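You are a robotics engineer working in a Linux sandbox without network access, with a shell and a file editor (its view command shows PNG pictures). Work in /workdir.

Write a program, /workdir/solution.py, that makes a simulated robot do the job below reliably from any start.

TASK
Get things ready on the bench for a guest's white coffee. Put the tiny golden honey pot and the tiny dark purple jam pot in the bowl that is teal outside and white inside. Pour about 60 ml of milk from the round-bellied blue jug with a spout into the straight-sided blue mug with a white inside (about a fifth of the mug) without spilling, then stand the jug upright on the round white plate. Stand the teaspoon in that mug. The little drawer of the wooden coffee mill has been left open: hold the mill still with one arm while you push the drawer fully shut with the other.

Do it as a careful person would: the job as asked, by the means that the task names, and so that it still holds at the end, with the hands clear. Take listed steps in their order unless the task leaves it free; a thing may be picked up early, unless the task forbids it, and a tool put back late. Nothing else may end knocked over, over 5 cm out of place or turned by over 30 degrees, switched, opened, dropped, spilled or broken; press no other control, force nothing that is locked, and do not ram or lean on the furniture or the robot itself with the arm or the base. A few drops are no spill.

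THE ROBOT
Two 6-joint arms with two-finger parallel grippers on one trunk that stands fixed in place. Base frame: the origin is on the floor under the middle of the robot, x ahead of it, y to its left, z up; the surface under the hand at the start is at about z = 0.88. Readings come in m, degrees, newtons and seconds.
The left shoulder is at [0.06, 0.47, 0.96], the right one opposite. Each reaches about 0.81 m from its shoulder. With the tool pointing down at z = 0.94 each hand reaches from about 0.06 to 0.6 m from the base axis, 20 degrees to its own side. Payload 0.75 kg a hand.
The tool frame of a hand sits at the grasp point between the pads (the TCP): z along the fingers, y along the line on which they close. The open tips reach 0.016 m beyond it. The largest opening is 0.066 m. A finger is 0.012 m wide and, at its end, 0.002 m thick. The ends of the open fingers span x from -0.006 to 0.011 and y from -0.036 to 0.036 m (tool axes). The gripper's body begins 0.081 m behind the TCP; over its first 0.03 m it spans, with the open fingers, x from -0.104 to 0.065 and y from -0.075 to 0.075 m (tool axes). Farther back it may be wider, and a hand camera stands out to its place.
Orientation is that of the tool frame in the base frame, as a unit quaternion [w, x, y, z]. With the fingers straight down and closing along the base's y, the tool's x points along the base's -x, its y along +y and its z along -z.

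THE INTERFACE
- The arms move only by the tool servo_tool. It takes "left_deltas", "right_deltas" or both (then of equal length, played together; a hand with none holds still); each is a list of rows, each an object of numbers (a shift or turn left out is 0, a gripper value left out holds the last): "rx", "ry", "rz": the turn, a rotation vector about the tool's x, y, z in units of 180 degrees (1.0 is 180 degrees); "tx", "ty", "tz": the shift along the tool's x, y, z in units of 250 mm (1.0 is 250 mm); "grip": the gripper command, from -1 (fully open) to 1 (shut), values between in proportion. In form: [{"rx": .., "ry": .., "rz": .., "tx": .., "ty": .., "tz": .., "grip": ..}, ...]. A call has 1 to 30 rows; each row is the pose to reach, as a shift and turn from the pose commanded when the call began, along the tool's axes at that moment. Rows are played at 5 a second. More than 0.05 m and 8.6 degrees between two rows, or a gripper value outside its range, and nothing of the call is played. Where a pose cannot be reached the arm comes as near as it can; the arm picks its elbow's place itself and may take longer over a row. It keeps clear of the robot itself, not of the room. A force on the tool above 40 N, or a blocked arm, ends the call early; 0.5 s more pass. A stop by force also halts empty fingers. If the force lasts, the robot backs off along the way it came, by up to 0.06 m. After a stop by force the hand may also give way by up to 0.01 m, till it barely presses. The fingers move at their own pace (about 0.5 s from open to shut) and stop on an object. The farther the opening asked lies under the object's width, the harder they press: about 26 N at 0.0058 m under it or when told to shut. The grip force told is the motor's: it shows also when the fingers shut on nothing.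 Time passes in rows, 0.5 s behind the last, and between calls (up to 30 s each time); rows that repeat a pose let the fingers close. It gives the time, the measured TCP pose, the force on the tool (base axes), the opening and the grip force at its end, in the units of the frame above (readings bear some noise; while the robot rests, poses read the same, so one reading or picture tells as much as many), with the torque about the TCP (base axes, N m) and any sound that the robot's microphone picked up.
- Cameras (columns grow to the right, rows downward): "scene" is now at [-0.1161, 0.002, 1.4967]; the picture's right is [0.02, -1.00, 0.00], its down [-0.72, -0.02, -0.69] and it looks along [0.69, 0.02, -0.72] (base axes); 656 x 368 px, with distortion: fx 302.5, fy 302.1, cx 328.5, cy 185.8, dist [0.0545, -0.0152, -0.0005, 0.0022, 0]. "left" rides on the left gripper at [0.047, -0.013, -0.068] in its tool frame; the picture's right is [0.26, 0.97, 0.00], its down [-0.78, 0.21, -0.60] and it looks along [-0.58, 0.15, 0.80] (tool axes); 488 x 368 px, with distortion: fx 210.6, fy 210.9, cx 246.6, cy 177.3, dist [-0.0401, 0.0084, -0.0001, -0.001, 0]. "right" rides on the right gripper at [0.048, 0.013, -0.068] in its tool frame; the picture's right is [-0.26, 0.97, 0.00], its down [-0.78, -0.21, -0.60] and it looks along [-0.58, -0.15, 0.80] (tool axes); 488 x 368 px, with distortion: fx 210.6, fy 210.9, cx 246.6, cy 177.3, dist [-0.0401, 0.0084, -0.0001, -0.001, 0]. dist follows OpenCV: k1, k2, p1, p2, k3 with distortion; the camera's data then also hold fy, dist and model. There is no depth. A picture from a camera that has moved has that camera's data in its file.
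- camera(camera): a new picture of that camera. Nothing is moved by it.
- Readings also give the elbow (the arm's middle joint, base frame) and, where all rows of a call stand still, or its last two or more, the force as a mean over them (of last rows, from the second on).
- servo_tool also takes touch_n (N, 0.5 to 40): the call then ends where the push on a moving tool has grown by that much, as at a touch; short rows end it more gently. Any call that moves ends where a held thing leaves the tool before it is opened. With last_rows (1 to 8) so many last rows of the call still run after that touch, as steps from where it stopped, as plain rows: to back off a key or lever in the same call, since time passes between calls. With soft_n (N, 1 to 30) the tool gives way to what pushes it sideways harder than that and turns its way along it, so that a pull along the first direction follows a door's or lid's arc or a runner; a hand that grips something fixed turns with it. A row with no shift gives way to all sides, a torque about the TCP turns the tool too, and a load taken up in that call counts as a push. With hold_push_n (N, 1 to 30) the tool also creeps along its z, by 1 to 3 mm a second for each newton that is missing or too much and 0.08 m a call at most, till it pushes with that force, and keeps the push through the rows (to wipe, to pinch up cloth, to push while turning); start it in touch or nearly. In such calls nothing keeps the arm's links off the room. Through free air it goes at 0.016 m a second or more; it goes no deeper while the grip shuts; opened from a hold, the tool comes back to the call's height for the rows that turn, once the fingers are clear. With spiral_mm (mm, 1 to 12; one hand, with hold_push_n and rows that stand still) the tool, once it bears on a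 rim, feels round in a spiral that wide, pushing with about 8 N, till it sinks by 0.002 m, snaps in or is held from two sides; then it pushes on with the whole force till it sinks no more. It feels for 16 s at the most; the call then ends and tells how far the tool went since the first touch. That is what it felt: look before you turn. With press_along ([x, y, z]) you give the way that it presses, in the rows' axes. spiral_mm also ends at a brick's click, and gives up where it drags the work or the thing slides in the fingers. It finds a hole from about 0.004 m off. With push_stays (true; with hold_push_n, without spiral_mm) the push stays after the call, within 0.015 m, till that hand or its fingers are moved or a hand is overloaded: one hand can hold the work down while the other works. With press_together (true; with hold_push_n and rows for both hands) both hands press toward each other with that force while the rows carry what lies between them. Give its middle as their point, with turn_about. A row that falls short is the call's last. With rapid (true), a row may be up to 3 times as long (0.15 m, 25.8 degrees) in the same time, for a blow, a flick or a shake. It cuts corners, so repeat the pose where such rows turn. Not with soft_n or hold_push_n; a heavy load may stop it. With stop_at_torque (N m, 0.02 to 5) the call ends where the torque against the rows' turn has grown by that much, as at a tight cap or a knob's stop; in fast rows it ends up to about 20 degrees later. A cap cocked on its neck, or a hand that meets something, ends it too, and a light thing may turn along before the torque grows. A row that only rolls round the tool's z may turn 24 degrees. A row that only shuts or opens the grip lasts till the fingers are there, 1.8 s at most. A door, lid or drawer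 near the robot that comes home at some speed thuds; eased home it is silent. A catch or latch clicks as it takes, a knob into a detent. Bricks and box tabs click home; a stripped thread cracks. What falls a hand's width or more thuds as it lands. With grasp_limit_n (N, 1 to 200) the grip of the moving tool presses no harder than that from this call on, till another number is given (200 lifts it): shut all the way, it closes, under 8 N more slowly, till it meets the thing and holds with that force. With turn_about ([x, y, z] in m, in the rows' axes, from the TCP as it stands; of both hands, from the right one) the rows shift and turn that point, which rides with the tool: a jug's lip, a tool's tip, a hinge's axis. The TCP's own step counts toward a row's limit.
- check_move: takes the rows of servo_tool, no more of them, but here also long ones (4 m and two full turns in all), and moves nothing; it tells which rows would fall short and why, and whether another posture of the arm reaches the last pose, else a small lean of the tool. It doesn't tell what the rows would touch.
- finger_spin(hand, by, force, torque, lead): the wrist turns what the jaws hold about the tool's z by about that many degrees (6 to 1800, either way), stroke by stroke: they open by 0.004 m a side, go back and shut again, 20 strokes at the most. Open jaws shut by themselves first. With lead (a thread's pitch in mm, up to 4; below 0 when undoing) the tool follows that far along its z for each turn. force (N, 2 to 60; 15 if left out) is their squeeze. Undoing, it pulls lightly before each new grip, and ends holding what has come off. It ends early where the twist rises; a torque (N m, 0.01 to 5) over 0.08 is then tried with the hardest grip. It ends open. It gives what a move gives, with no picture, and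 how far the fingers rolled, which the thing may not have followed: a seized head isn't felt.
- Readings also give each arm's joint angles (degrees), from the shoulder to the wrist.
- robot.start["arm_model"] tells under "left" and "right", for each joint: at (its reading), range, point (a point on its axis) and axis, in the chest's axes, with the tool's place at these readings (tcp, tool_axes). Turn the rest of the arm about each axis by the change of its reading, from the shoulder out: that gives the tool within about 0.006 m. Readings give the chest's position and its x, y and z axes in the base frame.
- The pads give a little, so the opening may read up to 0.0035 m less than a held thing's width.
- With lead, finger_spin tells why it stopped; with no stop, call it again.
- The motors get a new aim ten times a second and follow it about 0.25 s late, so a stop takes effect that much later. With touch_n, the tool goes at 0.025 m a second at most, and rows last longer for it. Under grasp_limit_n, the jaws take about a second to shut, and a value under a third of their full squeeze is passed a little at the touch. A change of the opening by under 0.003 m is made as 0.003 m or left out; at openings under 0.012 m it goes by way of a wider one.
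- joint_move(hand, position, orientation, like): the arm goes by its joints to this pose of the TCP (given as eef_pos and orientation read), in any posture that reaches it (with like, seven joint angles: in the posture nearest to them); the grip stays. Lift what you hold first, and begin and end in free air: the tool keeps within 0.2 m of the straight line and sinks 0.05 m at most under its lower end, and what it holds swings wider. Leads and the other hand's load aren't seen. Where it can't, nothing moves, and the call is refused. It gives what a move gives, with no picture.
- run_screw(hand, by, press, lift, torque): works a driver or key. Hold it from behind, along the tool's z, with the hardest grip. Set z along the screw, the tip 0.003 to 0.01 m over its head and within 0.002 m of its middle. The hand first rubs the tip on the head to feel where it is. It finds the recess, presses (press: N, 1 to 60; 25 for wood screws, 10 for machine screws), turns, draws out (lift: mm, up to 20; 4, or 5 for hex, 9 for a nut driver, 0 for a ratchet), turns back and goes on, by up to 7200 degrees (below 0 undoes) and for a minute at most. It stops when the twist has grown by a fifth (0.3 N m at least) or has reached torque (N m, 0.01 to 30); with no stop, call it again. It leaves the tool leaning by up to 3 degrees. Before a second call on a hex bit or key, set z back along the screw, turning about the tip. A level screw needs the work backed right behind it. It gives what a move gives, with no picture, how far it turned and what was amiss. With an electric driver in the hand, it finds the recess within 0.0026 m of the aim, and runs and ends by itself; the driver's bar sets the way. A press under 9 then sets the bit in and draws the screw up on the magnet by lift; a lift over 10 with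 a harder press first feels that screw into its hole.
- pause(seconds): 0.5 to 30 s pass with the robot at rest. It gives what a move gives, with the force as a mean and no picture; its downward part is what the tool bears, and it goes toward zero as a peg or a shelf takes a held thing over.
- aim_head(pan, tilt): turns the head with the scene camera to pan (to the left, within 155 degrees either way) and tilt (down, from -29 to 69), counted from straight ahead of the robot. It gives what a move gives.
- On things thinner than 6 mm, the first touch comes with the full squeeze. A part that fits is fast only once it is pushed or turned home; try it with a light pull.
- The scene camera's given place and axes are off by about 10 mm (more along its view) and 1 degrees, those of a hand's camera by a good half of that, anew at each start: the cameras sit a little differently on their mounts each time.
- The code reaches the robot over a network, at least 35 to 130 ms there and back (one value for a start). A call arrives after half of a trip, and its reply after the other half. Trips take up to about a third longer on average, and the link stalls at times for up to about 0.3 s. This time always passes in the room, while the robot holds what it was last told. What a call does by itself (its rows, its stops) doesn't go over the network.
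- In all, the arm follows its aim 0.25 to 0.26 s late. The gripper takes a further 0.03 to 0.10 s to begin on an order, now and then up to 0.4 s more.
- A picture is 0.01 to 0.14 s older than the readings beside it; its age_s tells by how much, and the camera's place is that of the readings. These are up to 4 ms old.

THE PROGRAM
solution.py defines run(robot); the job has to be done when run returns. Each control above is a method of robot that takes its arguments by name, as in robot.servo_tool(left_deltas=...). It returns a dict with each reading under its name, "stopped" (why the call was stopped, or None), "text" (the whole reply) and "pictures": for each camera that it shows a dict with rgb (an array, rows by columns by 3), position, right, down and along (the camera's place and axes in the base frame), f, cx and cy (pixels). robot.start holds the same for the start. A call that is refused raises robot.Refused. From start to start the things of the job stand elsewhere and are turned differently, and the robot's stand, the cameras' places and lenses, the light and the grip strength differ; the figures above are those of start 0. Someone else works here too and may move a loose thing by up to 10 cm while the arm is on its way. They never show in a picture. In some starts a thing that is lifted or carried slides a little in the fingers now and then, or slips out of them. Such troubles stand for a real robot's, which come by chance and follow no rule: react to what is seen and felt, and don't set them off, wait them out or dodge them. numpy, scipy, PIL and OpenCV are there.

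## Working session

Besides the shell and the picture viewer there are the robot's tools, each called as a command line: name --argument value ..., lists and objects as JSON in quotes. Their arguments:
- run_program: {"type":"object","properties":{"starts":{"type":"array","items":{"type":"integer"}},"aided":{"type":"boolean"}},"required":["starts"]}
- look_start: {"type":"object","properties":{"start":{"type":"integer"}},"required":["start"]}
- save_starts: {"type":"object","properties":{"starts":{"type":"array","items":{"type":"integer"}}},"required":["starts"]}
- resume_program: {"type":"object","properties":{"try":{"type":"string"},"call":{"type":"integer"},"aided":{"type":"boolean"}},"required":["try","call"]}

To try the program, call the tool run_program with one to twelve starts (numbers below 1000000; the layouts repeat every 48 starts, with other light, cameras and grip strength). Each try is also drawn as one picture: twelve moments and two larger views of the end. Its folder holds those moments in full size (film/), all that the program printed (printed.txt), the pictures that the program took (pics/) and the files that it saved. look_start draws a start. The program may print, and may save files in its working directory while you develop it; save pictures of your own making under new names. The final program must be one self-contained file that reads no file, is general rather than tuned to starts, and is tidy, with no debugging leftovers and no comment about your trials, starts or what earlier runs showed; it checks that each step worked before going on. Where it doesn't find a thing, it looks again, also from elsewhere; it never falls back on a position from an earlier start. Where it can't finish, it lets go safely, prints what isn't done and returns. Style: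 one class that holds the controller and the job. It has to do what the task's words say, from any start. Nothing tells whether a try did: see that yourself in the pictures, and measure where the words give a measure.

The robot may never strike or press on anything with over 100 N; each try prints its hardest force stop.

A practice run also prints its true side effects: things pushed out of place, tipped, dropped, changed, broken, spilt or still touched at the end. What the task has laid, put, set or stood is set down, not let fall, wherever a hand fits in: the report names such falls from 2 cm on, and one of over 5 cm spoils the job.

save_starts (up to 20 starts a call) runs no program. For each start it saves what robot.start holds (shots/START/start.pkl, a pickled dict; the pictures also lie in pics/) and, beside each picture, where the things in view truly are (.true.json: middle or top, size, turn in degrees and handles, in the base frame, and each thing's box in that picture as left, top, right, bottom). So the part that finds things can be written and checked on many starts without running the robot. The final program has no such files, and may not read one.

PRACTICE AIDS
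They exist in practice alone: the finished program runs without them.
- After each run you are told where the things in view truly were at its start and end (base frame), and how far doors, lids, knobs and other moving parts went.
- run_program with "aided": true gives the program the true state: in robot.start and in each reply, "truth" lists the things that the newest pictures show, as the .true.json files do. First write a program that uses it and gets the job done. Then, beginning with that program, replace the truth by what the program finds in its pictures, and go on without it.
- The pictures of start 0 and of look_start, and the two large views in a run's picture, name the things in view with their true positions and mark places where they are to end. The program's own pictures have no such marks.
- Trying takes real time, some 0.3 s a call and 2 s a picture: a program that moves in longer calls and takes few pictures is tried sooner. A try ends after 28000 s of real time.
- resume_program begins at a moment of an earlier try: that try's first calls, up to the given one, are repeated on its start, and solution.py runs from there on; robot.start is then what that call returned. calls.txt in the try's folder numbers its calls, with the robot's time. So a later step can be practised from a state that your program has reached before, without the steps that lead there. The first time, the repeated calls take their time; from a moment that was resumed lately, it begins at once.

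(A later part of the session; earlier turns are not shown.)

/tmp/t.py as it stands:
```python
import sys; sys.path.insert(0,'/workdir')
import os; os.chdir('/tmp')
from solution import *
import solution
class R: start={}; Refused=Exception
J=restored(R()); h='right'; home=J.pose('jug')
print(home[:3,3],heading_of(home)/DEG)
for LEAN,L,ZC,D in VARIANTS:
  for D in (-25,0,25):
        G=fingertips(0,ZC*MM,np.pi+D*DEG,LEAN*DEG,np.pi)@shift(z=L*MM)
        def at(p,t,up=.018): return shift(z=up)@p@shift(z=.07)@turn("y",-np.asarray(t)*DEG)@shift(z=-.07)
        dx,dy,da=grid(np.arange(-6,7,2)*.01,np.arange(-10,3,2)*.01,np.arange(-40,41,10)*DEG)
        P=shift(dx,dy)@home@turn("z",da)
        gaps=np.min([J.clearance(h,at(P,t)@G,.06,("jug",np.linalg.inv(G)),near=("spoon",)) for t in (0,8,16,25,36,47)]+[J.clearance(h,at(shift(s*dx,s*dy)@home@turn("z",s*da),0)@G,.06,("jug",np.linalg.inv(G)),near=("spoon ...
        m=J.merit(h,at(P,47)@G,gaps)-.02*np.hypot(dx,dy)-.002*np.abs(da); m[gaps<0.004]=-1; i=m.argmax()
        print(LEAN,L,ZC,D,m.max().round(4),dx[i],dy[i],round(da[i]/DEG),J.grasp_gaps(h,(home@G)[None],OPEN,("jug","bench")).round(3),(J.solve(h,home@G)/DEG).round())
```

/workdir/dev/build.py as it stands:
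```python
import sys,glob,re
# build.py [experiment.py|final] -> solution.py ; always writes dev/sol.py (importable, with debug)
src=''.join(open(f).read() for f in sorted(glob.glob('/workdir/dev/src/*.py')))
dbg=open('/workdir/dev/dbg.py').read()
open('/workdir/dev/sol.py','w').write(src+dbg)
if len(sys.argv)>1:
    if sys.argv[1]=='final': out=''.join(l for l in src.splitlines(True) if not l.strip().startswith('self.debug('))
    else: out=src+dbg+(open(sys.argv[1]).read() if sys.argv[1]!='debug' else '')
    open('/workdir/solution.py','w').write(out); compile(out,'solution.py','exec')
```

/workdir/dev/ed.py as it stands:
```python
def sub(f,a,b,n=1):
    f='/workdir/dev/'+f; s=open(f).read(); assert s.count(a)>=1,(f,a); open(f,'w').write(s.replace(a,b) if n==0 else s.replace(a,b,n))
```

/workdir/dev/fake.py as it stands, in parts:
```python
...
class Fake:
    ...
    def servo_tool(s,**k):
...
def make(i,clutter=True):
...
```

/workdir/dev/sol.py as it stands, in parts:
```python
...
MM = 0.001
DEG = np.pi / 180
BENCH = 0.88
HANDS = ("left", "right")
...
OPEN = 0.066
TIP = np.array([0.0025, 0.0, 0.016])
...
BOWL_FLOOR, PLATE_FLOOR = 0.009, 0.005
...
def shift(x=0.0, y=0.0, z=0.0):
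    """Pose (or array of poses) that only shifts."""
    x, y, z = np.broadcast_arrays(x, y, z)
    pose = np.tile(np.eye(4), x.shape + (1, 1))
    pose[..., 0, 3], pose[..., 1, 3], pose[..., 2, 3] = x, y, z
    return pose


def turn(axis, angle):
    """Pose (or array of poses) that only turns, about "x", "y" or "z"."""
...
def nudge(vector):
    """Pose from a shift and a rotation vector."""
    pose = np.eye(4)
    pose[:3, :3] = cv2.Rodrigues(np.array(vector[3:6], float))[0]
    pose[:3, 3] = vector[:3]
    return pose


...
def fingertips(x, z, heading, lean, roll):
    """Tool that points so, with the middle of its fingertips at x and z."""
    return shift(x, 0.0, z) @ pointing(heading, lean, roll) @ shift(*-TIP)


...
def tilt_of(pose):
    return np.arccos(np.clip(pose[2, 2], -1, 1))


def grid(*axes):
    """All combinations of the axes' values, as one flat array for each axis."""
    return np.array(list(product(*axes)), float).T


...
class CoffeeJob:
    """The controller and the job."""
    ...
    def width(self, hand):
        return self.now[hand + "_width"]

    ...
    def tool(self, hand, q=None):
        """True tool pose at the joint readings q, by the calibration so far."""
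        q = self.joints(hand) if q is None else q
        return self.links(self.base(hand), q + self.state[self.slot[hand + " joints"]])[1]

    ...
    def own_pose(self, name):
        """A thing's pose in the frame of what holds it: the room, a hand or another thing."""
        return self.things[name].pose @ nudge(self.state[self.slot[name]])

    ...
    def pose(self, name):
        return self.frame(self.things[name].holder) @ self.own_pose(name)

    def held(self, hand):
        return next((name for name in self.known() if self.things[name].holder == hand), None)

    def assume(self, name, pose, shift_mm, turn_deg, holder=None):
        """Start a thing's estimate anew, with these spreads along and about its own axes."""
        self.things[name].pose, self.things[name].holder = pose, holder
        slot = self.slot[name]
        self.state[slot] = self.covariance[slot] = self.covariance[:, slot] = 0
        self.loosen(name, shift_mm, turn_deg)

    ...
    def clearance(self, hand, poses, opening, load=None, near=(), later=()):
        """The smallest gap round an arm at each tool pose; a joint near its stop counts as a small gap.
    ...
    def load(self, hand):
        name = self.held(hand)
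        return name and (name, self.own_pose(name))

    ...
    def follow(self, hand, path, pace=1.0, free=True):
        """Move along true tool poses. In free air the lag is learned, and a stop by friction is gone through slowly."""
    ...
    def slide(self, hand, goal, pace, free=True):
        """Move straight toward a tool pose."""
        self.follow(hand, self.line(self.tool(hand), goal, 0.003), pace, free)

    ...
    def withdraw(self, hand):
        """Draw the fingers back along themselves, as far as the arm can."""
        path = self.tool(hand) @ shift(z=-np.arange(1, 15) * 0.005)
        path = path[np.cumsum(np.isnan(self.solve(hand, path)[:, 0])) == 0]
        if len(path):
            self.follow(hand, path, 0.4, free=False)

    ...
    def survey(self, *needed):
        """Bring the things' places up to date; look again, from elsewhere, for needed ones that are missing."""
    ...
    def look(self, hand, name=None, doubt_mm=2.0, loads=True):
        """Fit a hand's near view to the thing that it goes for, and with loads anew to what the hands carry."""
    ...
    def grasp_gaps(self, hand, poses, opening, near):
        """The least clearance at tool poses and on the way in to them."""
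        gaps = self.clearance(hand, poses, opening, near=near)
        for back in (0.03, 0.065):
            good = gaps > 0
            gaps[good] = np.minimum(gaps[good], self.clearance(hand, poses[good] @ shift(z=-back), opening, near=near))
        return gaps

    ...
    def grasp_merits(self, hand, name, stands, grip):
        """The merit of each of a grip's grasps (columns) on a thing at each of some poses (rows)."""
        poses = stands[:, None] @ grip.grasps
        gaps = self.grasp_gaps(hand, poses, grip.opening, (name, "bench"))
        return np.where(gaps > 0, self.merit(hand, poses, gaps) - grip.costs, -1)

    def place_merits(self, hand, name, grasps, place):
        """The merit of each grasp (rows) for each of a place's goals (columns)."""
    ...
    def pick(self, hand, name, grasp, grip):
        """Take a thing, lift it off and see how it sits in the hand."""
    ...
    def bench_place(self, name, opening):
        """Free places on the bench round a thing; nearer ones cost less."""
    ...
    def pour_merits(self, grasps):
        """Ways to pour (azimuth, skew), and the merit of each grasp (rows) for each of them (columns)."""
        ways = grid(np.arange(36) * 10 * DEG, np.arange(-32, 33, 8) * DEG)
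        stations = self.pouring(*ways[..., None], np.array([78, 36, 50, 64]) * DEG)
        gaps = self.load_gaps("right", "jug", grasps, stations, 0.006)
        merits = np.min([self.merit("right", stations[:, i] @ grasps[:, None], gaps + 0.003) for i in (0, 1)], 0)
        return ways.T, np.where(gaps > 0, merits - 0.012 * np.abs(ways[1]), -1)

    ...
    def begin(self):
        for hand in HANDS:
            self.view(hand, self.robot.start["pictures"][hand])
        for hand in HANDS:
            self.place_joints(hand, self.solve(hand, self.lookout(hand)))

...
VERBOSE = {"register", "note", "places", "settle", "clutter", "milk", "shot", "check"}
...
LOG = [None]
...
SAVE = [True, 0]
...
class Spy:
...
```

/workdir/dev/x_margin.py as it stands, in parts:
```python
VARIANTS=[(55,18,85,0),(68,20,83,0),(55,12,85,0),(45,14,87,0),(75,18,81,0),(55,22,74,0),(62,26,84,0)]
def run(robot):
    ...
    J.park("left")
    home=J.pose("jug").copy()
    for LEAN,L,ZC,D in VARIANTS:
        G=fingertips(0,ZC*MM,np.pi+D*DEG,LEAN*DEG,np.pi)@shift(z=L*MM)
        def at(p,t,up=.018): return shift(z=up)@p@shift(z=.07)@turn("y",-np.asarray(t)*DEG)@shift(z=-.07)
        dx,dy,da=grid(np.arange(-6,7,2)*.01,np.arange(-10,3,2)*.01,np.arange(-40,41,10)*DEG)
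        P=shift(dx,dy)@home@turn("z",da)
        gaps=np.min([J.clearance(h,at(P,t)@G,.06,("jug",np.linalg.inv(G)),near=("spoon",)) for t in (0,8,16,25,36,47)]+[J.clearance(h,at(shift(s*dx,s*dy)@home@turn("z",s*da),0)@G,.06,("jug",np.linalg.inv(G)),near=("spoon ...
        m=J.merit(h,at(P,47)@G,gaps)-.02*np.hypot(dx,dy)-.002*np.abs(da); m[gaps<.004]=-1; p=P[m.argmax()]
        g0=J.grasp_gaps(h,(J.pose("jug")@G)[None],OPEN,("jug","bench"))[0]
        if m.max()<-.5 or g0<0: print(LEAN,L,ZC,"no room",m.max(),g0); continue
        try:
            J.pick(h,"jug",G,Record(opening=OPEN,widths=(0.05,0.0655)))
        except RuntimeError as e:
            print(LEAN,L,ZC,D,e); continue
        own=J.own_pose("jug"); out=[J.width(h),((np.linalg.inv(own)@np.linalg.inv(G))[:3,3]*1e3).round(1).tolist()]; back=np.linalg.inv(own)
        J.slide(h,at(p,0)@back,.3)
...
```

```bash
cd /workdir; for r in 022 023 024 025 026; do echo == $r; cut -c1-130 runs/${r}_start138/printed.txt | head -24; done; sed -n '108,124p' runs/021_start138/log.txt | cut -c1-170; grep -h "gripped jug" runs/0{13,14,15,16,17,18,19,20,21}_*/log.txt | awk '{printf "%s/%s ", $4,$5}'
```

```text
== 022
start 68.3 [0.3482, -0.0096, 0.9724] 0.0089 [-0.1, -1.3, -13.6] None (4, array([-14.7,   1.2,  26.9])) est 1
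re 69.3 [0.3483, -0.0097, 0.9731] 0.0089 [6.0, 11.0, -3.3] None (4, array([-14.5,   0.8,  26.7])) est 1
 70.8 [0.3511, -0.0517, 1.009] 0.0118 [-2.3, -1.8, -14.1] None (75, array([31.6,  4.7, 43.7])) est 9
 72.1 [0.3525, -0.0907, 1.0548] 0.0114 [-1.3, -0.9, -13.8] None (80, array([30.3,  5.8, 43.1])) est 16
 73.3 [0.361, -0.1237, 1.0854] 0.0112 [-1.0, -1.1, -12.2] None (69, array([17.4,  7.1, 50.9])) est 22
 74.6 [0.3977, -0.1562, 1.0901] 0.0112 [-15.8, -16.9, -15.5] None (71, array([17.7,  7.2, 52.1])) est 24
 75.9 [0.4332, -0.1862, 1.0928] 0.0112 [-17.9, -14.8, -16.4] None (74, array([15.9,  6.8, 50.5])) est 26
 77.2 [0.4703, -0.2167, 1.0964] 0.011 [-18.0, -12.2, -14.2] None (76, array([16.6,  6.5, 49.6])) est 28
 78.6 [0.5079, -0.2484, 1.1009] 0.011 [-24.0, -12.6, -18.2] None (78, array([16.1,  5.5, 49.2])) est 30
 79.9 [0.5249, -0.2325, 1.0739] 0.011 [1.9, 0.9, 4.2] None (81, array([15.4,  4.8, 49.7])) est 33
 81.0 [0.5345, -0.2038, 1.0386] 0.011 [-23.0, -15.4, -11.9] None (84, array([16.3,  4.3, 49.4])) est 35
== 023
start 68.3 [0.3482, -0.0096, 0.9724] 0.0089 None (0.953, 4, array([-14.7,   1.2,  26.9]))
pause 73.1 [0.3485, -0.0088, 0.9759] 0.0089 None (0.957, 3, array([-14. ,   0.8,  27. ]))
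re 74.0 [0.3489, -0.009, 0.9763] 0.0089 None (0.957, 3, array([-13.9,   0.5,  27. ]))
 75.0 [0.3484, -0.0104, 0.9768] 0.0089 None (0.957, 4, array([-14. ,   0.1,  27.1]))
 76.3 [0.3478, -0.0101, 0.983] 0.0089 None (0.963, 4, array([-14.5,   0.4,  27.9]))
 77.6 [0.3457, -0.0094, 0.9863] 0.0089 None (0.967, 4, array([-14.7,   0.5,  27.5]))
 78.8 [0.3488, -0.0115, 0.9896] 0.0089 None (0.97, 4, array([-14.2,   0.3,  26.9]))
 80.7 [0.3474, -0.0101, 0.9952] 0.0089 None (0.975, 4, array([-14.8,   1. ,  27.9]))
 82.6 [0.3469, -0.0089, 1.0017] 0.0089 None (0.982, 4, array([-14.6,   1.1,  27.1]))
 84.7 [0.3483, -0.0101, 1.0095] 0.0089 None (0.99, 4, array([-14.8,   1.1,  26.7]))
 86.7 [0.3494, -0.0101, 1.0222] 0.0123 None (0.953, 65, array([37.3,  1.1, 60.4]))
 88.6 [0.3475, -0.0085, 1.0323] 0.0123 None (0.963, 65, array([37.1,  1.6, 61. ]))
 91.1 [0.3478, -0.0089, 1.0556] 0.0123 None (0.986, 65, array([36.9,  1.6, 61.8]))
== 024
picked 71.8 [0.3575, 0.0227, 0.9878] 0.0602 25.0 None (0.951, 0, -106.0, array([-27.3,  -1.4,  26.4]))
 73.2 [0.3571, 0.0227, 1.0033] 0.0602 25.1 None (0.967, 1, -106.0, array([-27. ,  -0.4,  26.1]))
 74.5 [0.3564, 0.0234, 1.0173] 0.0602 24.9 None (0.981, 0, -106.0, array([-27.3,  -0.2,  26. ]))
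Traceback (most recent call last):
  File "solution.py", line 1837, in run
    J.slide(h,shift(z=z)@P,.15,free=False); show("")
    ~~~~~~~^^^^^^^^^^^^^^^^^^^^^^^^^^^^^^^
  File "solution.py", line 1075, in slide
    self.follow(hand, self.line(self.tool(hand), goal, 0.003), pace, free)
    ~~~~~~~~~~~^^^^^^^^^^^^^^^^^^^^^^^^^^^^^^^^^^^^^^^^^^^^^^^^^^^^^^^^^^^
  File "solution.py", line 1052, in follow
    self.lead(hand, wanted, pace / (1 + stops))
    ~~~~~~~~~^^^^^^^^^^^^^^^^^^^^^^^^^^^^^^^^^^
  File "solution.py", line 1043, in lead
    self.play(hand, np.array([np.interp(marks, efforts, joint) for joint in commands.T]).T)
    ~~~~~~~~~^^^^^^^^^^^^^^^^^^^^^^^^^^^^^^^^^^^^^^^^^^^^^^^^^^^^^^^^^^^^^^^^^^^^^^^^^^^^^^
  File "solution.py", line 1003, in play
    raise RuntimeError(f"the {hand} arm was {stopped.split(';')[0]}")
RuntimeError: the right arm was stopped in row 3 (right hand): the held thing left the tool
== 025
[[ 0.0114  0.0126 -1.     -1.    ]
 [ 0.0115  0.0126 -1.     -1.    ]]
Traceback (most recent call last):
  File "solution.py", line 1838, in run
    J.pick(h,"jug",G[i],grip)
    ~~~~~~^^^^^^^^^^^^^^^^^^^
  File "solution.py", line 1230, in pick
    self.clasp(hand, name, grasp, grip)
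    ~~~~~~~~~~^^^^^^^^^^^^^^^^^^^^^^^^^
  File "solution.py", line 1218, in clasp
    self.look(hand, name, 1.5)
    ~~~~~~~~~^^^^^^^^^^^^^^^^^
  File "solution.py", line 1155, in look
    raise RuntimeError(f"the {name} is not where it was")
RuntimeError: the jug is not where it was
== 026
[[-1.     -1.    ]
 [-1.      0.0058]]
picked 68.8 0.9718 0.0602 None (0.951, 1, -106.0, array([-30.5,  -1.8,  -5.1]))
 70.2 0.9868 0.0602 None (0.966, 1, -106.0, array([-31.1,  -2.5,  -4.7]))
 71.5 1.0014 0.0602 None (0.98, 1, -106.0, array([-30.9,  -2.4,  -4.9]))
 72.8 1.0163 0.0602 None (0.994, 1, -106.0, array([-31.3,  -2.6,  -4. ]))
 74.0 1.0316 0.0602 None (1.01, 1, -106.0, array([-31. ,  -2.7,  -4.4]))
 75.9 1.0521 0.0602 None (1.03, 1, -106.0, array([-31.2,  -2.6,  -4.7]))
 77.8 1.0709 0.0602 None (1.049, 1, -106.0, array([-31.4,  -2.7,  -5. ]))
carry 80.1 1.0722 0.0602 None (1.05, 1, -106.0, array([-32.1,  -2.1,  -4.8]))
carry 82.5 1.0663 0.0602 None (1.044, 1, -106.0, array([-31.3,  -2.5,  -4.5]))
carry 85.0 1.0718 0.0602 None (1.05, 1, -106.0, array([-31.6,  -2.1,  -4.7]))
carry 87.5 1.0666 0.0602 None (1.044, 1, -106.0, array([-31.7,  -3.3,  -3.9]))
      #63 servo r n=1 t=66.1 p=[0.3488, -0.0087, 0.9478] w=0.03 g=0.0 F=[11.3, 18.1, 0.0] q=[56, 25, 80, 6, 54, -18] 
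    settle right [-0.5  1.8  0.2] [[0.2, 0.2, -0.4, 0.2, 0.0, 0.4], [0.0, 0.2, 0.2, -0.4, 0.2, 0.0]]
      #64 servo r n=1 t=67.1 p=[0.3484, -0.0092, 0.9484] w=0.0089 g=25.2 F=[12.6, 18.0, 1.8] q=[56, 24, 80, 6, 54, -18] 
 t=67.1 gripped jug 0.0089 25.2
      #65 servo r n=3 t=68.3 p=[0.3482, -0.0096, 0.9724] w=0.0089 g=24.8 F=[-0.1, -1.3, -13.6] q=[56, 24, 76, 6, 59, -18] 
  [32] t=68.3 cpu=7 right jug:1.00 
 t=68.3 pour plan 0.0078 [320. -16.] [ 0.449 -0.017  1.149]
      #67 servo r n=22 t=73.9 p=[0.5381, -0.2049, 1.0462] w=0.0123 g=25.0 F=[-13.0, -8.7, -4.9] q=[33, 33, 46, -12, 90, -92] 
    settle right [ 1.5 -0.8  1.1] [[0.2, -0.1, -0.4, 0.2, 0.1, 0.3], [-0.2, 0.9, 0.5, -0.3, -0.4, -0.2]]
  [33] t=73.9 cpu=8 right plate:0.63 GONE jug
      #69 servo l n=23 t=79.3 p=[0.4484, -0.0135, 1.1411] w=0.0659 g=0.0 F=[-16.7, 16.4, -8.9] q=[43, 25, 56, 33, 54, 121] 
    settle left [ 1.1  1.2 -2. ] [[-0.0, 0.0, 0.0, 0.1, -0.1, 0.2], [-0.2, -0.3, 0.5, 0.4, -0.1, 0.5]]
  [34] t=79.3 cpu=8 left drawer:0.92 mill:0.90 mug:0.58 plate:0.91 
      #71 servo r n=1 t=80.2 p=[0.5502, -0.1973, 1.0443] w=0.0123 g=25.2 F=[-24.9, -19.9, -12.5] q=[33, 38, 36, -12, 94, -92] 
      #72 servo r n=1 t=81.0 p=[0.5485, -0.1927, 1.0433] w=0.0122 g=24.9 F=[-16.6, -13.2, -7.8] q=[34, 39, 36, -12, 95, -92] 
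    settle right [ 1.7 -0.1 -1.5] [[-0.3, 0.5, -0.4, -0.1, 0.3, 0.3], [-0.2, 0.9, -0.1, -0.6, -0.4, -0.4]]
      #73 servo r n=27 t=82.3 p=[0.5466, -0.1863, 1.0562] w=0.0122 g=24.9 F=[5.9, 5.2, 6.8] q=[35, 38, 36, -13, 94, -92] stopped in row 4 (right hand): the force on the t
0.0597/25.7 0.0602/26.2 0.0062/26.6 0.0596/33.5 0.0095/33.0 0.0597/32.2 0.0073/31.9 0.0597/22.2 0.0059/21.6 0.0597/33.0 0.0091/32.6 0.0086/32.7 0.0062/33.5 0.0605/26.8 0.0062/27.4 0.0594/33.1 0.0072/33.3 0.0598/31.1 0.0061/31.0 0.009/29.7 0.0597/22.1 0.0065/21.5 0.0597/32.9 0.0078/33.3 0.06/23.2 0.0078/23.5 0.06/32.8 0.0058/32.7 0.0598/28.1 0.0062/28.3 0.0089/25.2 0.0072/30.4 0.0596/23.0 0.0076/23.3 0.0601/29.4 0.0082/28.9 0.0598/32.5 0.007/32.9 grep: runs/017_*/log.txt: No such file or directory
grep: runs/019_*/log.txt: No such file or directory
```

```bash
cd /workdir; grep -l "left th\|slipped" runs/0*/log.txt; grep -c "gripped spoon" runs/01[3-9]*/log.txt runs/02[01]*/log.txt | awk -F: '{printf "%s:%s ", substr($1,6,12),$2}'; echo; grep -h "TROUBLE" runs/01[3-9]*/log.txt runs/02[01]*/log.txt | sed 's/.*TROUBLE//' | cut -c1-60 | sort | uniq -c | sort -rn | head -30; grep "set down \(honey\|jam\)" runs/01[3-9]*/log.txt runs/02[01]*/log.txt | awk '{print $1,$5,$(NF-2),$(NF-1),$NF}' | grep -v "1\.\]" | head
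```

```text
runs/012_start1/log.txt
runs/012_start13/log.txt
runs/013_start0/log.txt
runs/016_start66/log.txt
runs/021_start138/log.txt
runs/024_start138/log.txt
013_start0/l:1 013_start23/:1 013_start29/:1 013_start37/:1 014_start0/l:0 014_start23/:0 014_start42/:0 014_start47/:0 015_start0/l:0 015_start16/:0 015_start3/l:0 015_start47/:0 016_start103:0 016_start106:1 016_start66/:1 016_start71/:1 016_start85/:0 016_start90/:0 016_start95/:1 016_start99/:1 018_start66/:0 018_start71/:1 018_start85/:0 018_start90/:1 020_start106:0 021_start108:1 021_start114:1 021_start133:1 021_start138:2 021_start140:1 021_start147:1 021_start154:1 021_start173:1 
     20  the mill is not where it was
     18  the right arm has no free way
     16  the spoon is not where it was
      8  no hand has room to move the jug
      5  no hand has room to move the spoon
      4  there is no room for both hands at the mill
      4  the right arm was stopped: stopped in row 1 (right hand): t
      2  there is no room to pour
      2  the right arm was stopped: stopped in row 7 (right hand): t
      2  the right arm was stopped: stopped in row 5 (right hand): t
      2  the right arm was stopped: stopped in row 4 (right hand): t
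      2  the right arm was stopped: stopped in row 3 (right hand): t
      2  the left arm was stopped: stopped in row 3 (left hand): the
      2  the left arm has no free way
      2  the honey is not where it was
      1  the right arm was stopped: stopped in row 9 (right hand): t
      1  the right arm was stopped: stopped in row 8 (right hand): t
      1  the right arm was stopped: stopped in row 6 (right hand): t
      1  the right arm was stopped: stopped in row 10 (right hand): 
      1  the right arm was stopped in row 8 (right hand): the held t
      1  the right arm was stopped in row 7 (right hand): the held t
      1  the mug is not where it was
      1  the mug holds only 47 ml
      1  the left arm was stopped: stopped in row 8 (left hand): the
      1  the jam is not where it was
      1  the drawer is still open
      1  cannot find the jug
runs/013_start0/log.txt: jam -0. 1. ]
runs/013_start23/log.txt: jam -0. 1. ]
runs/013_start29/log.txt: honey -0. 1. ]
runs/013_start29/log.txt: jam -0. 1. ]
runs/013_start37/log.txt: jam 0. 1. ]
runs/016_start103/log.txt: jam -0. 1. ]
runs/016_start106/log.txt: jam 0. 1. ]
runs/016_start66/log.txt: jam -0. 1. ]
runs/016_start71/log.txt: honey -0.01 1. ]
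runs/016_start71/log.txt: jam 0. 1. ]
```

```bash
cd /workdir; for r in 013_start0 016_start66; do echo == $r; grep -n -B6 -A2 "left th" runs/$r/log.txt | cut -c1-200 | head -40; done; grep -n "hooked\|slid\|slip" runs/0*/calls.txt | head -5; ls runs/021_start138 | head -20
```

```text
== 013_start0
99-    settle left [ 0.2 -0.4 -1.8] [[0.1, 0.1, 0.2, 0.2, -0.0, 0.4], [0.0, 0.1, 0.1, -0.2, -0.4, -0.3]]
100-  [29] t=64.9 cpu=9 left jug:0.93 
101-      #63 servo l n=1 t=65.8 p=[0.2634, 0.0705, 0.9711] w=0.0659 g=0.1 F=[-0.4, 0.1, -8.8] q=[66, 20, 79, -6, 83, -71]  left joints allow a turn about the tool's z of: [100.0, -240.0]
102-    settle left [ 0.3 -0.1 -0.5] [[0.2, 0.1, 0.2, 0.2, -0.1, 0.0], [0.0, 0.1, 0.1, -0.2, -0.4, -0.3]]
103-      #64 servo l n=1 t=67.3 p=[0.2635, 0.071, 0.9735] w=0.0597 g=25.7 F=[1.2, -1.9, -2.5] q=[66, 20, 79, -6, 83, -71]  left joints allow a turn about the tool's z of: [100.0, -240.0]
104- t=67.3 gripped jug 0.0597 25.7
105:      #65 servo l n=3 t=69.4 p=[0.2636, 0.0713, 1.0059] w=0.0 g=20.6 F=[-3.1, 6.5, -3.0] q=[66, 19, 74, -6, 89, -72] stopped in row 3 (left hand): the held thing left the tool; the commanded pose 
106-      #66 joint l n=0 t=70.2 p=[0.2637, 0.0713, 1.0082] w=0.0 g=20.0 F=[3.7, -10.4, -1.7] q=[66, 19, 74, -6, 89, -72] 
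107: t=70.2 TROUBLE the left arm was stopped: stopped in row 3 (left hand): the held thing left the tool; the commanded pose is now the measured one
108-      #67 servo l n=12 t=73.2 p=[0.265, 0.3641, 1.1697] w=0.0 g=20.3 F=[1.6, -1.3, -7.1] q=[19, -29, 98, 10, 99, -42]  left joints allow a turn about the tool's z of: [130.0, -210.0]
109-    settle left [-2.5  0.9  1. ] [[-0.3, 0.1, 0.2, 0.2, -0.0, 0.0], [0.0, -0.5, 0.3, 0.3, -0.4, -0.2]]
== 016_start66
231-      #143 servo l n=30 t=173.5 p=[0.4769, -0.078, 1.105] w=0.0077 g=27.2 F=[-12.2, 20.5, -5.1] q=[58, 33, 57, -41, 31, -147] 
232-      #144 servo l n=1 t=174.3 p=[0.4805, -0.0811, 1.1042] w=0.0077 g=26.3 F=[-12.6, 20.3, -3.7] q=[58, 34, 56, -40, 30, -150] 
233-    settle left [-3.8 -2.4  2.3] [[0.1, -0.0, 0.2, 0.2, 0.1, -0.5], [-0.1, 0.0, 0.6, 0.3, 0.1, -0.0]]
234-  [60] t=174.3 cpu=12 left spoon:0.46 
235-      #146 servo l n=1 t=175.2 p=[0.4854, -0.0724, 1.1011] w=0.0077 g=27.1 F=[13.6, -23.8, 3.6] q=[56, 32, 60, -41, 25, -148] 
236-    settle left [-0.  -0.5 -0.6] [[-0.0, -0.0, 0.0, 0.3, 0.1, -0.5], [-0.1, 0.2, 0.6, 0.3, 0.2, -0.1]]
237:      #147 servo l n=8 t=177.8 p=[0.4848, -0.0728, 1.0108] w=0.0 g=21.4 F=[0.0, -1.5, 0.7] q=[56, 35, 72, -74, 16, -112] stopped in row 8 (left hand): the held thing left the tool; the commanded p
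238-      #148 joint l n=0 t=178.6 p=[0.4853, -0.0729, 1.0082] w=0.0 g=21.2 F=[-0.5, 0.5, 5.5] q=[56, 35, 72, -75, 16, -111] 
239: t=178.6 TROUBLE the left arm was stopped: stopped in row 8 (left hand): the held thing left the tool; the commanded pose is now the measured one
240-      #149 servo l n=1 t=180.0 p=[0.485, -0.0731, 1.0075] w=0.0201 g=0.0 F=[-1.6, 3.6, -0.5] q=[56, 36, 72, -75, 16, -111] 
241-      #150 servo l n=7 t=182.0 p=[0.4358, -0.0316, 1.034] w=0.0201 g=0.0 F=[10.7, -15.8, -5.8] q=[58, 22, 89, -88, 17, -96] 
calls.txt
clutter.png
film
film.png
log.txt
ov_001_left.jpg
ov_002_right.jpg
ov_003_scene.jpg
ov_004_scene.jpg
ov_005_left.jpg
ov_006_right.jpg
ov_007_scene.jpg
ov_008_left.jpg
ov_009_right.jpg
ov_010_scene.jpg
ov_011_left.jpg
ov_012_right.jpg
ov_013_left.jpg
ov_014_left.jpg
ov_015_left.jpg
```

```bash
cd /workdir/dev; cat > t_slide.py <<'E'
import glob,pickle,sys
from sol import *
class R: start={}
for f in sorted(sum([glob.glob(f'/workdir/runs/{r}*/snap.pkl') for r in sys.argv[1:]],[])):
    S=pickle.load(open(f,'rb')); J=CoffeeJob(R()); out=[]; cur={}
    for s in S:
        for n,(p,h) in s['things'].items():
            if h in HANDS and p is not None:
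                own=p@nudge(s['state'][J.slot[n]])
                cur.setdefault(n,[own,own])[1]=own
            elif n in cur:
                a,b=cur.pop(n); d=np.linalg.inv(a)@b
                out.append(f"{n[:2]}{d[2,3]*1e3:+.0f}/{np.hypot(*d[:2,3])*1e3:.0f}/{tilt_of(d)/DEG:.0f}")
    print(f.split('/')[3],*out)
E
python3 t_slide.py 016 018 020 021
```

```text
018_start66
018_start71 sp-2/2/3
018_start85
018_start90 sp-1/2/3
021_start108 ho+1/1/2 ja+0/2/3 ju+0/1/1 ju-1/8/3 sp-3/2/2
021_start114 ho+2/4/1 ja+2/1/2 ju-0/3/1 ju-2/3/3 sp+0/2/1
021_start133 ho-2/2/1 ja+1/3/1 ju+1/2/1 ju-2/2/2 sp-0/2/1
021_start138 ho+0/3/3 ja+0/1/1 ju+1/3/3 sp-2/0/1 sp-0/0/0
021_start140 ho+1/1/1 ja+1/1/3 ju+5/10/6 sp-1/5/1
021_start147 ho+0/1/3 ja-1/1/1 ju+0/2/1 ju-8/10/10 sp-2/6/4
021_start154 ho+1/2/2 ja+1/1/0 ju+1/1/1 ju+3/12/7 sp-0/2/0
021_start173 ho+1/2/3 ja-0/2/1 ju+0/0/1 ju-2/7/4 sp-0/2/1
```

```bash
cd /workdir/dev; python3 - <<'E'
from ed import sub
sub('x_margin.py','[(55,18,85,0),(68,20,83,0),(55,12,85,0),(45,14,87,0),(75,18,81,0),(55,22,74,0),(62,26,84,0)]','[(55,30,88,0),(45,25,89,0),(55,18,86,0),(45,18,92,0),(35,18,92,0),(55,30,92,0),(45,25,85,0)]')
sub('x_margin.py','m[gaps<.004]=-1','m[gaps<.002]=-1')
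E
python3 mkres.py 021_start138 28 x_margin.py; sed -i 's/for D in (-25,0,25)/for D in (0,)/; s/gaps<0.004/gaps<0.002/' /tmp/t.py; python3 /tmp/t.py
```

```text
call 50 time 52.8
[0.36350122 0.02542036 0.87993733] -106.28369827014022
55 30 88 0 0.0017 -0.02 -0.02 0 [0.01] [ 54.  23.  96.  62.  17. 109.]
45 25 89 0 0.001 -0.02 -0.06 0 [0.022] [ 55.  24.  89.  28.  27. 142.]
55 18 86 0 0.0017 -0.02 -0.02 0 [0.012] [ 54.  21.  98.  62.  17. 107.]
45 18 92 0 0.0008 0.0 -0.08 0 [0.03] [ 55.  22.  89.  28.  27. 142.]
35 18 92 0 0.0002 -0.04 -0.1 0 [0.027] [ 56.  26.  80.  14.  42. 156.]
55 30 92 0 0.0015 0.0 -0.04 0 [0.011] [ 54.  23.  95.  60.  17. 110.]
45 25 85 0 0.001 -0.02 -0.06 0 [0.019] [ 55.  24.  89.  29.  26. 141.]
```

resume_program --try "021_start138" --call 50 --aided true

```text
start 138: the program crashed; ended at 210 s after 154 calls; force stops 0; side effects: milk jug tipped; spilled 131 ml or g; something was spilt; picture: runs/031_start138/film.png
truly, at the start (base frame, m): small honey pot middle [0.355, 0.187, 0.9], turned 73.0 degrees; bowl top [0.486, 0.419, 0.887], turned 179.0 degrees; small jam pot middle [0.467, 0.308, 0.9], turned 94.0 degrees; milk jug middle [0.358, 0.011, 0.93], turned -106.0 degrees; blue mug middle [0.461, -0.13, 0.924], turned 180.0 degrees; plate top [0.46, -0.31, 0.885], turned 0.0 degrees; coffee mill middle [0.591, 0.072, 0.978], turned -152.0 degrees; coffee mill drawer middle [0.558, 0.134, 0.921], slid to 0.06 (shut 0.0, open 0.075); teaspoon middle [0.37, -0.15, 0.887], turned -90.0 degrees; coffee mill crank middle [0.538, 0.044, 1.101], turned to 0.0 degrees (shut 0.0, open 360.0); plate middle [0.46, -0.31, 0.891], turned 0.0 degrees; teal breakfast bowl middle [0.486, 0.419, 0.911], turned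 179.0 degrees; orange half middle [0.631, 0.238, 0.912], turned 8.0 degrees
truly, at the end (base frame, m): small honey pot middle [0.472, 0.433, 0.908], turned 148.0 degrees; bowl top [0.486, 0.419, 0.887], turned 179.0 degrees; small jam pot middle [0.501, 0.403, 0.91], turned 138.0 degrees; blue mug middle [0.461, -0.13, 0.924], turned 180.0 degrees; plate top [0.46, -0.31, 0.885], turned 0.0 degrees; coffee mill middle [0.591, 0.072, 0.978], turned -152.0 degrees; coffee mill drawer middle [0.558, 0.134, 0.921], slid to 0.06 (shut 0.0, open 0.075); teaspoon middle [0.37, -0.15, 0.887], turned -90.0 degrees; mug top [0.48, -0.13, 0.886], turned 180.0 degrees; coffee mill crank middle [0.538, 0.044, 1.101], turned to 0.0 degrees (shut 0.0, open 360.0); plate middle [0.46, -0.31, 0.891], turned 0.0 degrees; teal breakfast bowl middle [0.486, 0.419, 0.911], turned 179.0 degrees; lettuce leaf middle [0.628, -0.22, 0.894], turned -89.0 degrees; tray of washed lettuce middle [0.665, -0.22, 0.892], turned -90.0 degrees; lettuce leaf middle [0.629, -0.313, 0.893], turned -90.0 degrees
truly, parts that move: coffee mill drawer slides from 0 (shut) to 75 (open) mm: 60 at the start, 60 to 60 on the way, 60 at the end; coffee mill crank turns from 0 (shut) to 360 (open) degrees: 0 at the start, 0 to 0 on the way, 0 at the end
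55 30 88 0 [0.0559, [-0.9, 0.4, 1.2], (45, 0.0559), (15.3, 18, 0.0543)]
45 25 89 0 [0.0576, [-0.5, 0.8, 1.4], (27, 0.0559)]
55 18 86 0 [0.0587, [0.8, 0.9, 0.2], (43, 0.0574), (15.2, 43, 0.0576), (15.6, 43, 0.0576), (10.3, 43, 0.0576), (10.3, 42, 0.0576), (7.0, 13, 0.0572)]
45 18 92 0 [0.058, [1.0, 0.5, 0.4], (47, 0.058), (14.4, 1, 0.0578)]
the right arm does not reach
35 18 92 0 [0.058, [-0.1, 0.2, -1.2], (47, 0.058), (14.1, 13, 0.0576)]
the right arm does not reach
Traceback (most recent call last):
  File "solution.py", line 1860, in run
    T=true(); J.assume("jug",shift(T["centre"][0],T["centre"][1],BENCH)@turn("z",T["yaw"]*DEG)@shift(-.0196),(8,8,.2),(.05,.05,6)); J.withdraw(h); J.look(h,"jug",8)
                                                                                                                                                   ~~~~~~^^^^^^^^^^^
  File "solution.py", line 1155, in look
    raise RuntimeError(f"the {name} is not where it was")
RuntimeError: the jug is not where it was
```

```bash
cd /workdir/dev; cp -r src src_old_021
cat > t_n.py <<'E'
from fake import *
import sys
sol.VERBOSE.clear(); sol.SAVE[0]=False
for i in [int(a) for a in sys.argv[1:]] or range(48):
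    J,R=make(i); J.begin(); out=[]
    for LEAN in (48,55,62):
        d,roll=grid(np.arange(-30,31,10)*DEG,(0,np.pi))
        G=fingertips(0,.086,np.pi+d,LEAN*DEG,roll)@shift(z=.018)
        pro=J.pour_merits(G)[1].max(1)
        x,y,hd=grid((-0.015,0,0.015),(-0.015,0,0.015),np.arange(24)*15*DEG)
        pl=J.place_merits('right','jug',G,Record(holder='plate',goals=shift(x,y,PLATE_FLOOR)@turn('z',hd),costs=0,above=.05,opening=OPEN)).max(1)
        grip=Record(grasps=G,opening=OPEN,costs=np.where(np.minimum(pro,pl)>-.5,0,1))
        m=J.grasp_merits('right','jug',J.pose('jug')[None],grip)[0]
        place=J.bench_place('jug',OPEN); mm=J.grasp_merits('right','jug',place.goals,grip).max(1)
        out.append(f"| {LEAN}: pour {pro.max()*1e3:.0f} plate {pl.max()*1e3:.0f} here {max(m.max(),-.099)*1e3:.0f} moved {max(mm.max(),-.099)*1e3:.0f} n={(mm>.004).sum()}")
    print(i,*out,flush=True)
E
export OMP_NUM_THREADS=1; python3 build.py; (python3 t_n.py $(seq 0 23) > /tmp/n1.txt &) ; python3 t_n.py $(seq 24 47) > /tmp/n2.txt; sleep 5; cat /tmp/n1.txt /tmp/n2.txt
```

```text
0 | 48: pour 13 plate 13 here -99 moved 13 n=496 | 55: pour 13 plate 13 here -99 moved 13 n=499 | 62: pour 13 plate 13 here -99 moved 13 n=445
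1 | 48: pour 13 plate 13 here 13 moved 13 n=211 | 55: pour 13 plate 13 here 13 moved 13 n=197 | 62: pour 13 plate 13 here 13 moved 13 n=169
2 | 48: pour 13 plate 13 here 11 moved 13 n=399 | 55: pour 13 plate 13 here 12 moved 13 n=392 | 62: pour 13 plate 13 here 12 moved 13 n=376
3 | 48: pour 13 plate 13 here 9 moved 13 n=391 | 55: pour 13 plate 13 here 3 moved 13 n=359 | 62: pour 13 plate 13 here -99 moved 13 n=314
4 | 48: pour 13 plate 13 here 13 moved 13 n=494 | 55: pour 13 plate 13 here 13 moved 13 n=471 | 62: pour 13 plate 13 here 13 moved 13 n=447
5 | 48: pour 13 plate 13 here -99 moved 13 n=63 | 55: pour 13 plate 13 here -99 moved 13 n=61 | 62: pour 13 plate 13 here -99 moved 13 n=56
6 | 48: pour 13 plate 13 here 12 moved 13 n=58 | 55: pour 13 plate 13 here 11 moved 13 n=54 | 62: pour 13 plate 13 here 11 moved 13 n=52
7 | 48: pour 13 plate 13 here -99 moved 13 n=52 | 55: pour 13 plate 13 here -99 moved 13 n=49 | 62: pour 13 plate 13 here -99 moved 13 n=44
8 | 48: pour 13 plate 13 here 13 moved 13 n=527 | 55: pour 13 plate 13 here 13 moved 13 n=480 | 62: pour 13 plate 13 here 13 moved 13 n=445
9 | 48: pour 13 plate 13 here 8 moved 13 n=100 | 55: pour 13 plate 13 here 5 moved 13 n=96 | 62: pour 13 plate 13 here -1 moved 13 n=86
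10 | 48: pour 13 plate 13 here 11 moved 13 n=219 | 55: pour 13 plate 13 here 11 moved 13 n=214 | 62: pour 13 plate 13 here 12 moved 13 n=186
11 | 48: pour 13 plate 13 here -99 moved 13 n=379 | 55: pour 13 plate 13 here -99 moved 13 n=374 | 62: pour 13 plate 13 here -99 moved 13 n=348
12 | 48: pour 13 plate 13 here -99 moved 13 n=50 | 55: pour 13 plate 13 here -99 moved 13 n=49 | 62: pour 13 plate 13 here -99 moved 13 n=48
13 | 48: pour 13 plate 13 here 12 moved 13 n=650 | 55: pour 13 plate 13 here 12 moved 13 n=640 | 62: pour 13 plate 13 here 12 moved 13 n=583
14 | 48: pour 13 plate 13 here -99 moved 13 n=732 | 55: pour 13 plate 13 here -99 moved 13 n=664 | 62: pour 13 plate 13 here -99 moved 13 n=559
15 | 48: pour 13 plate 13 here -99 moved 13 n=127 | 55: pour 13 plate 13 here -99 moved 13 n=116 | 62: pour 13 plate 13 here -99 moved 13 n=107
16 | 48: pour 13 plate 13 here 13 moved 13 n=395 | 55: pour 13 plate 13 here 13 moved 13 n=390 | 62: pour 13 plate 13 here 13 moved 13 n=383
17 | 48: pour 13 plate 13 here 13 moved 13 n=611 | 55: pour 13 plate 13 here 13 moved 13 n=592 | 62: pour 13 plate 13 here 13 moved 13 n=513
18 | 48: pour 11 plate 13 here 12 moved 13 n=55 | 55: pour 11 plate 13 here 13 moved 13 n=52 | 62: pour 12 plate 13 here 12 moved 13 n=50
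19 | 48: pour 13 plate 13 here 13 moved 13 n=293 | 55: pour 13 plate 13 here 13 moved 13 n=268 | 62: pour 13 plate 13 here 13 moved 13 n=249
20 | 48: pour 13 plate 13 here -99 moved 13 n=58 | 55: pour 13 plate 13 here -99 moved 13 n=56 | 62: pour 13 plate 13 here -99 moved 13 n=51
21 | 48: pour 13 plate 13 here -99 moved 13 n=245 | 55: pour 13 plate 13 here -99 moved 13 n=232 | 62: pour 13 plate 13 here -99 moved 13 n=221
22 | 48: pour 13 plate 13 here 9 moved 13 n=320 | 55: pour 13 plate 13 here 9 moved 13 n=297 | 62: pour 13 plate 13 here -99 moved 13 n=222
24 | 48: pour 13 plate 13 here -99 moved 13 n=92 | 55: pour 13 plate 13 here -99 moved 13 n=89 | 62: pour 13 plate 13 here -99 moved 13 n=81
25 | 48: pour 13 plate 13 here -99 moved 13 n=338 | 55: pour 13 plate 13 here -99 moved 13 n=316 | 62: pour 13 plate 13 here -99 moved 13 n=281
26 | 48: pour 13 plate 13 here -99 moved 13 n=433 | 55: pour 13 plate 13 here -99 moved 13 n=360 | 62: pour 13 plate 13 here -99 moved 13 n=298
27 | 48: pour 13 plate 13 here -99 moved 13 n=58 | 55: pour 13 plate 13 here -99 moved 13 n=56 | 62: pour 13 plate 13 here -99 moved 13 n=51
28 | 48: pour 13 plate 13 here -99 moved 13 n=164 | 55: pour 13 plate 13 here -99 moved 13 n=156 | 62: pour 13 plate 13 here -99 moved 13 n=137
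29 | 48: pour 11 plate 13 here -99 moved 13 n=37 | 55: pour 11 plate 13 here -99 moved 13 n=36 | 62: pour 13 plate 13 here -99 moved 13 n=36
30 | 48: pour 13 plate 13 here 10 moved 13 n=532 | 55: pour 13 plate 13 here 9 moved 13 n=508 | 62: pour 13 plate 13 here 3 moved 13 n=472
31 | 48: pour 13 plate 13 here -99 moved 13 n=345 | 55: pour 13 plate 13 here -99 moved 13 n=326 | 62: pour 13 plate 13 here -99 moved 13 n=286
32 | 48: pour 13 plate 13 here 12 moved 13 n=270 | 55: pour 13 plate 13 here 13 moved 13 n=273 | 62: pour 13 plate 13 here 12 moved 13 n=262
33 | 48: pour 13 plate 13 here 13 moved 13 n=76 | 55: pour 13 plate 13 here 13 moved 13 n=68 | 62: pour 13 plate 13 here 13 moved 13 n=65
34 | 48: pour 13 plate 13 here 13 moved 13 n=415 | 55: pour 13 plate 13 here 13 moved 13 n=387 | 62: pour 13 plate 13 here 13 moved 13 n=378
35 | 48: pour 13 plate 13 here 12 moved 13 n=523 | 55: pour 13 plate 13 here 12 moved 13 n=528 | 62: pour 13 plate 13 here 12 moved 13 n=489
36 | 48: pour 13 plate 13 here -99 moved 13 n=63 | 55: pour 13 plate 13 here -99 moved 13 n=61 | 62: pour 13 plate 13 here -99 moved 13 n=56
37 | 48: pour 13 plate 13 here 1 moved 13 n=429 | 55: pour 13 plate 13 here 10 moved 13 n=405 | 62: pour 13 plate 13 here 12 moved 13 n=345
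38 | 48: pour 13 plate 13 here -99 moved 13 n=73 | 55: pour 13 plate 13 here -4 moved 13 n=69 | 62: pour 13 plate 13 here -99 moved 13 n=60
39 | 48: pour 13 plate 13 here -99 moved 13 n=91 | 55: pour 13 plate 13 here -99 moved 13 n=88 | 62: pour 13 plate 13 here -99 moved 13 n=81
40 | 48: pour 13 plate 13 here -99 moved 13 n=52 | 55: pour 13 plate 13 here -99 moved 13 n=52 | 62: pour 13 plate 13 here -99 moved 13 n=52
41 | 48: pour 13 plate 13 here -99 moved 13 n=149 | 55: pour 13 plate 13 here -99 moved 13 n=145 | 62: pour 13 plate 13 here -99 moved 13 n=134
42 | 48: pour 13 plate 13 here 12 moved 13 n=407 | 55: pour 13 plate 13 here 13 moved 13 n=393 | 62: pour 13 plate 13 here 12 moved 13 n=328
43 | 48: pour 13 plate 13 here -99 moved 13 n=259 | 55: pour 13 plate 13 here -99 moved 13 n=256 | 62: pour 13 plate 13 here -99 moved 13 n=242
44 | 48: pour 13 plate 13 here 12 moved 13 n=511 | 55: pour 13 plate 13 here 11 moved 13 n=499 | 62: pour 13 plate 13 here 11 moved 13 n=460
45 | 48: pour 13 plate 13 here 13 moved 13 n=85 | 55: pour 13 plate 13 here 13 moved 13 n=80 | 62: pour 13 plate 13 here 13 moved 13 n=73
46 | 48: pour 13 plate 13 here -99 moved 13 n=63 | 55: pour 13 plate 13 here -99 moved 13 n=61 | 62: pour 13 plate 13 here -99 moved 13 n=56
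47 | 48: pour 13 plate 13 here -99 moved 13 n=383 | 55: pour 13 plate 13 here -99 moved 13 n=371 | 62: pour 13 plate 13 here -99 moved 13 n=329
```

```bash
cd /workdir/dev; cat > x_margin.py <<'E'
def run(robot):
    LOG[0]=open("log.txt","w"); SAVE[0]=False; J=CoffeeJob(Spy(robot)); h="right"
    def true():
        for c in (h,"scene"):
            T=[t for t in robot.camera(camera=c).get("truth",[]) if "jug" in t["name"]]
            if T: return T[0]
    J.begin(); J.survey("jug")
    rng=np.random.default_rng(int(J.pose("jug")[0,3]*1e5))
    V=[(l,L,z) for l in (52,60,68) for L in (10,18) for z in (82,85,88)]
    def at(p,t,up=.018): return shift(z=up)@p@shift(z=.08)@turn("y",-np.asarray(t)*DEG)@shift(z=-.08)
    for k in rng.permutation(len(V))[:14]:
      LEAN,L,ZC=V[k]
      try:
        home=J.pose("jug").copy(); best=(-1,)
        dx,dy,da=grid(np.arange(-6,7,3)*.01,np.arange(-9,4,3)*.01,np.arange(-40,41,20)*DEG)
        P=shift(dx,dy)@home@turn("z",da)
        for D in (-20,-10,0,10,20):
            G=fingertips(0,ZC*MM,np.pi+D*DEG,LEAN*DEG,np.pi)@shift(z=L*MM); load=("jug",np.linalg.inv(G))
            gaps=np.min([J.clearance(h,at(P,t)@G,.06,load,near=("bench",)) for t in (0,5,10,16,25,36,47)]+[J.clearance(h,at(shift(s*dx,s*dy)@home@turn("z",s*da),0)@G,.06,load,near=("bench",)) for s in (0,.2,.4,.6,.8)]+[J.clearance(h,P@G,.06,load,near=("bench",))],0)
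            gaps=np.minimum(gaps,J.grasp_gaps(h,(home@G)[None],OPEN,("jug","bench"))[0])
            m=np.minimum(gaps,.012)-.02*np.hypot(dx,dy)-.002*np.abs(da)-.00002*abs(D); m[gaps<.002]=-1
            if m.max()>best[0]: best=(m.max(),P[m.argmax()],G,D)
        if best[0]<-.5: print(LEAN,L,ZC,"no room"); continue
        _,p,G,D=best
        J.pick(h,"jug",G,Record(opening=OPEN,widths=(0.05,0.0655)))
        own=J.own_pose("jug"); back=np.linalg.inv(own); c=(back@shift(*TIP)@shift(z=-L*MM))[:3,3]*1e3
        out=[f"x{c[0]:.0f} z{c[2]:.1f} w{J.width(h)*1e3:.1f} g{J.now['right_gripper_force']:.0f}"]
        J.slide(h,at(p,0)@back,.3)
        J.follow(h,at(p,np.arange(1,47))@back,.4); last=true()["tilt"]; out.append(f"| {last} w{J.width(h)*1e3:.1f}")
        for F in (20,15,10):
            if last<38: break
            J.now=robot.servo_tool(right_deltas=[{"grip":1}]*4,grasp_limit_n=F); last=true()["tilt"]; out.append(f"| {J.now['right_gripper_force']:.0f}N {last}")
        J.now=robot.servo_tool(right_deltas=[{"grip":1}]*3,grasp_limit_n=200)
        print(LEAN,L,ZC,D,*out)
        b=46-last
        if last>1: J.follow(h,at(p,np.linspace(46,b,30))@back,.4)
        J.slide(h,shift(z=.929-true()["centre"][2])@J.tool(h),.12,free=False); J.grip(h,OPEN)
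        T=true(); J.assume("jug",shift(T["centre"][0],T["centre"][1],BENCH)@turn("z",T["yaw"]*DEG)@shift(-.0196),(4,4,.2),(.05,.05,3)); J.withdraw(h); J.look(h,"jug",8)
      except RuntimeError as e:
        print(LEAN,L,ZC,e)
        if J.held(h) or true()["tilt"]>5: return
        J.doubted.add("jug"); J.survey("jug")
E
python3 build.py x_margin.py
```

```text
(no output)
```

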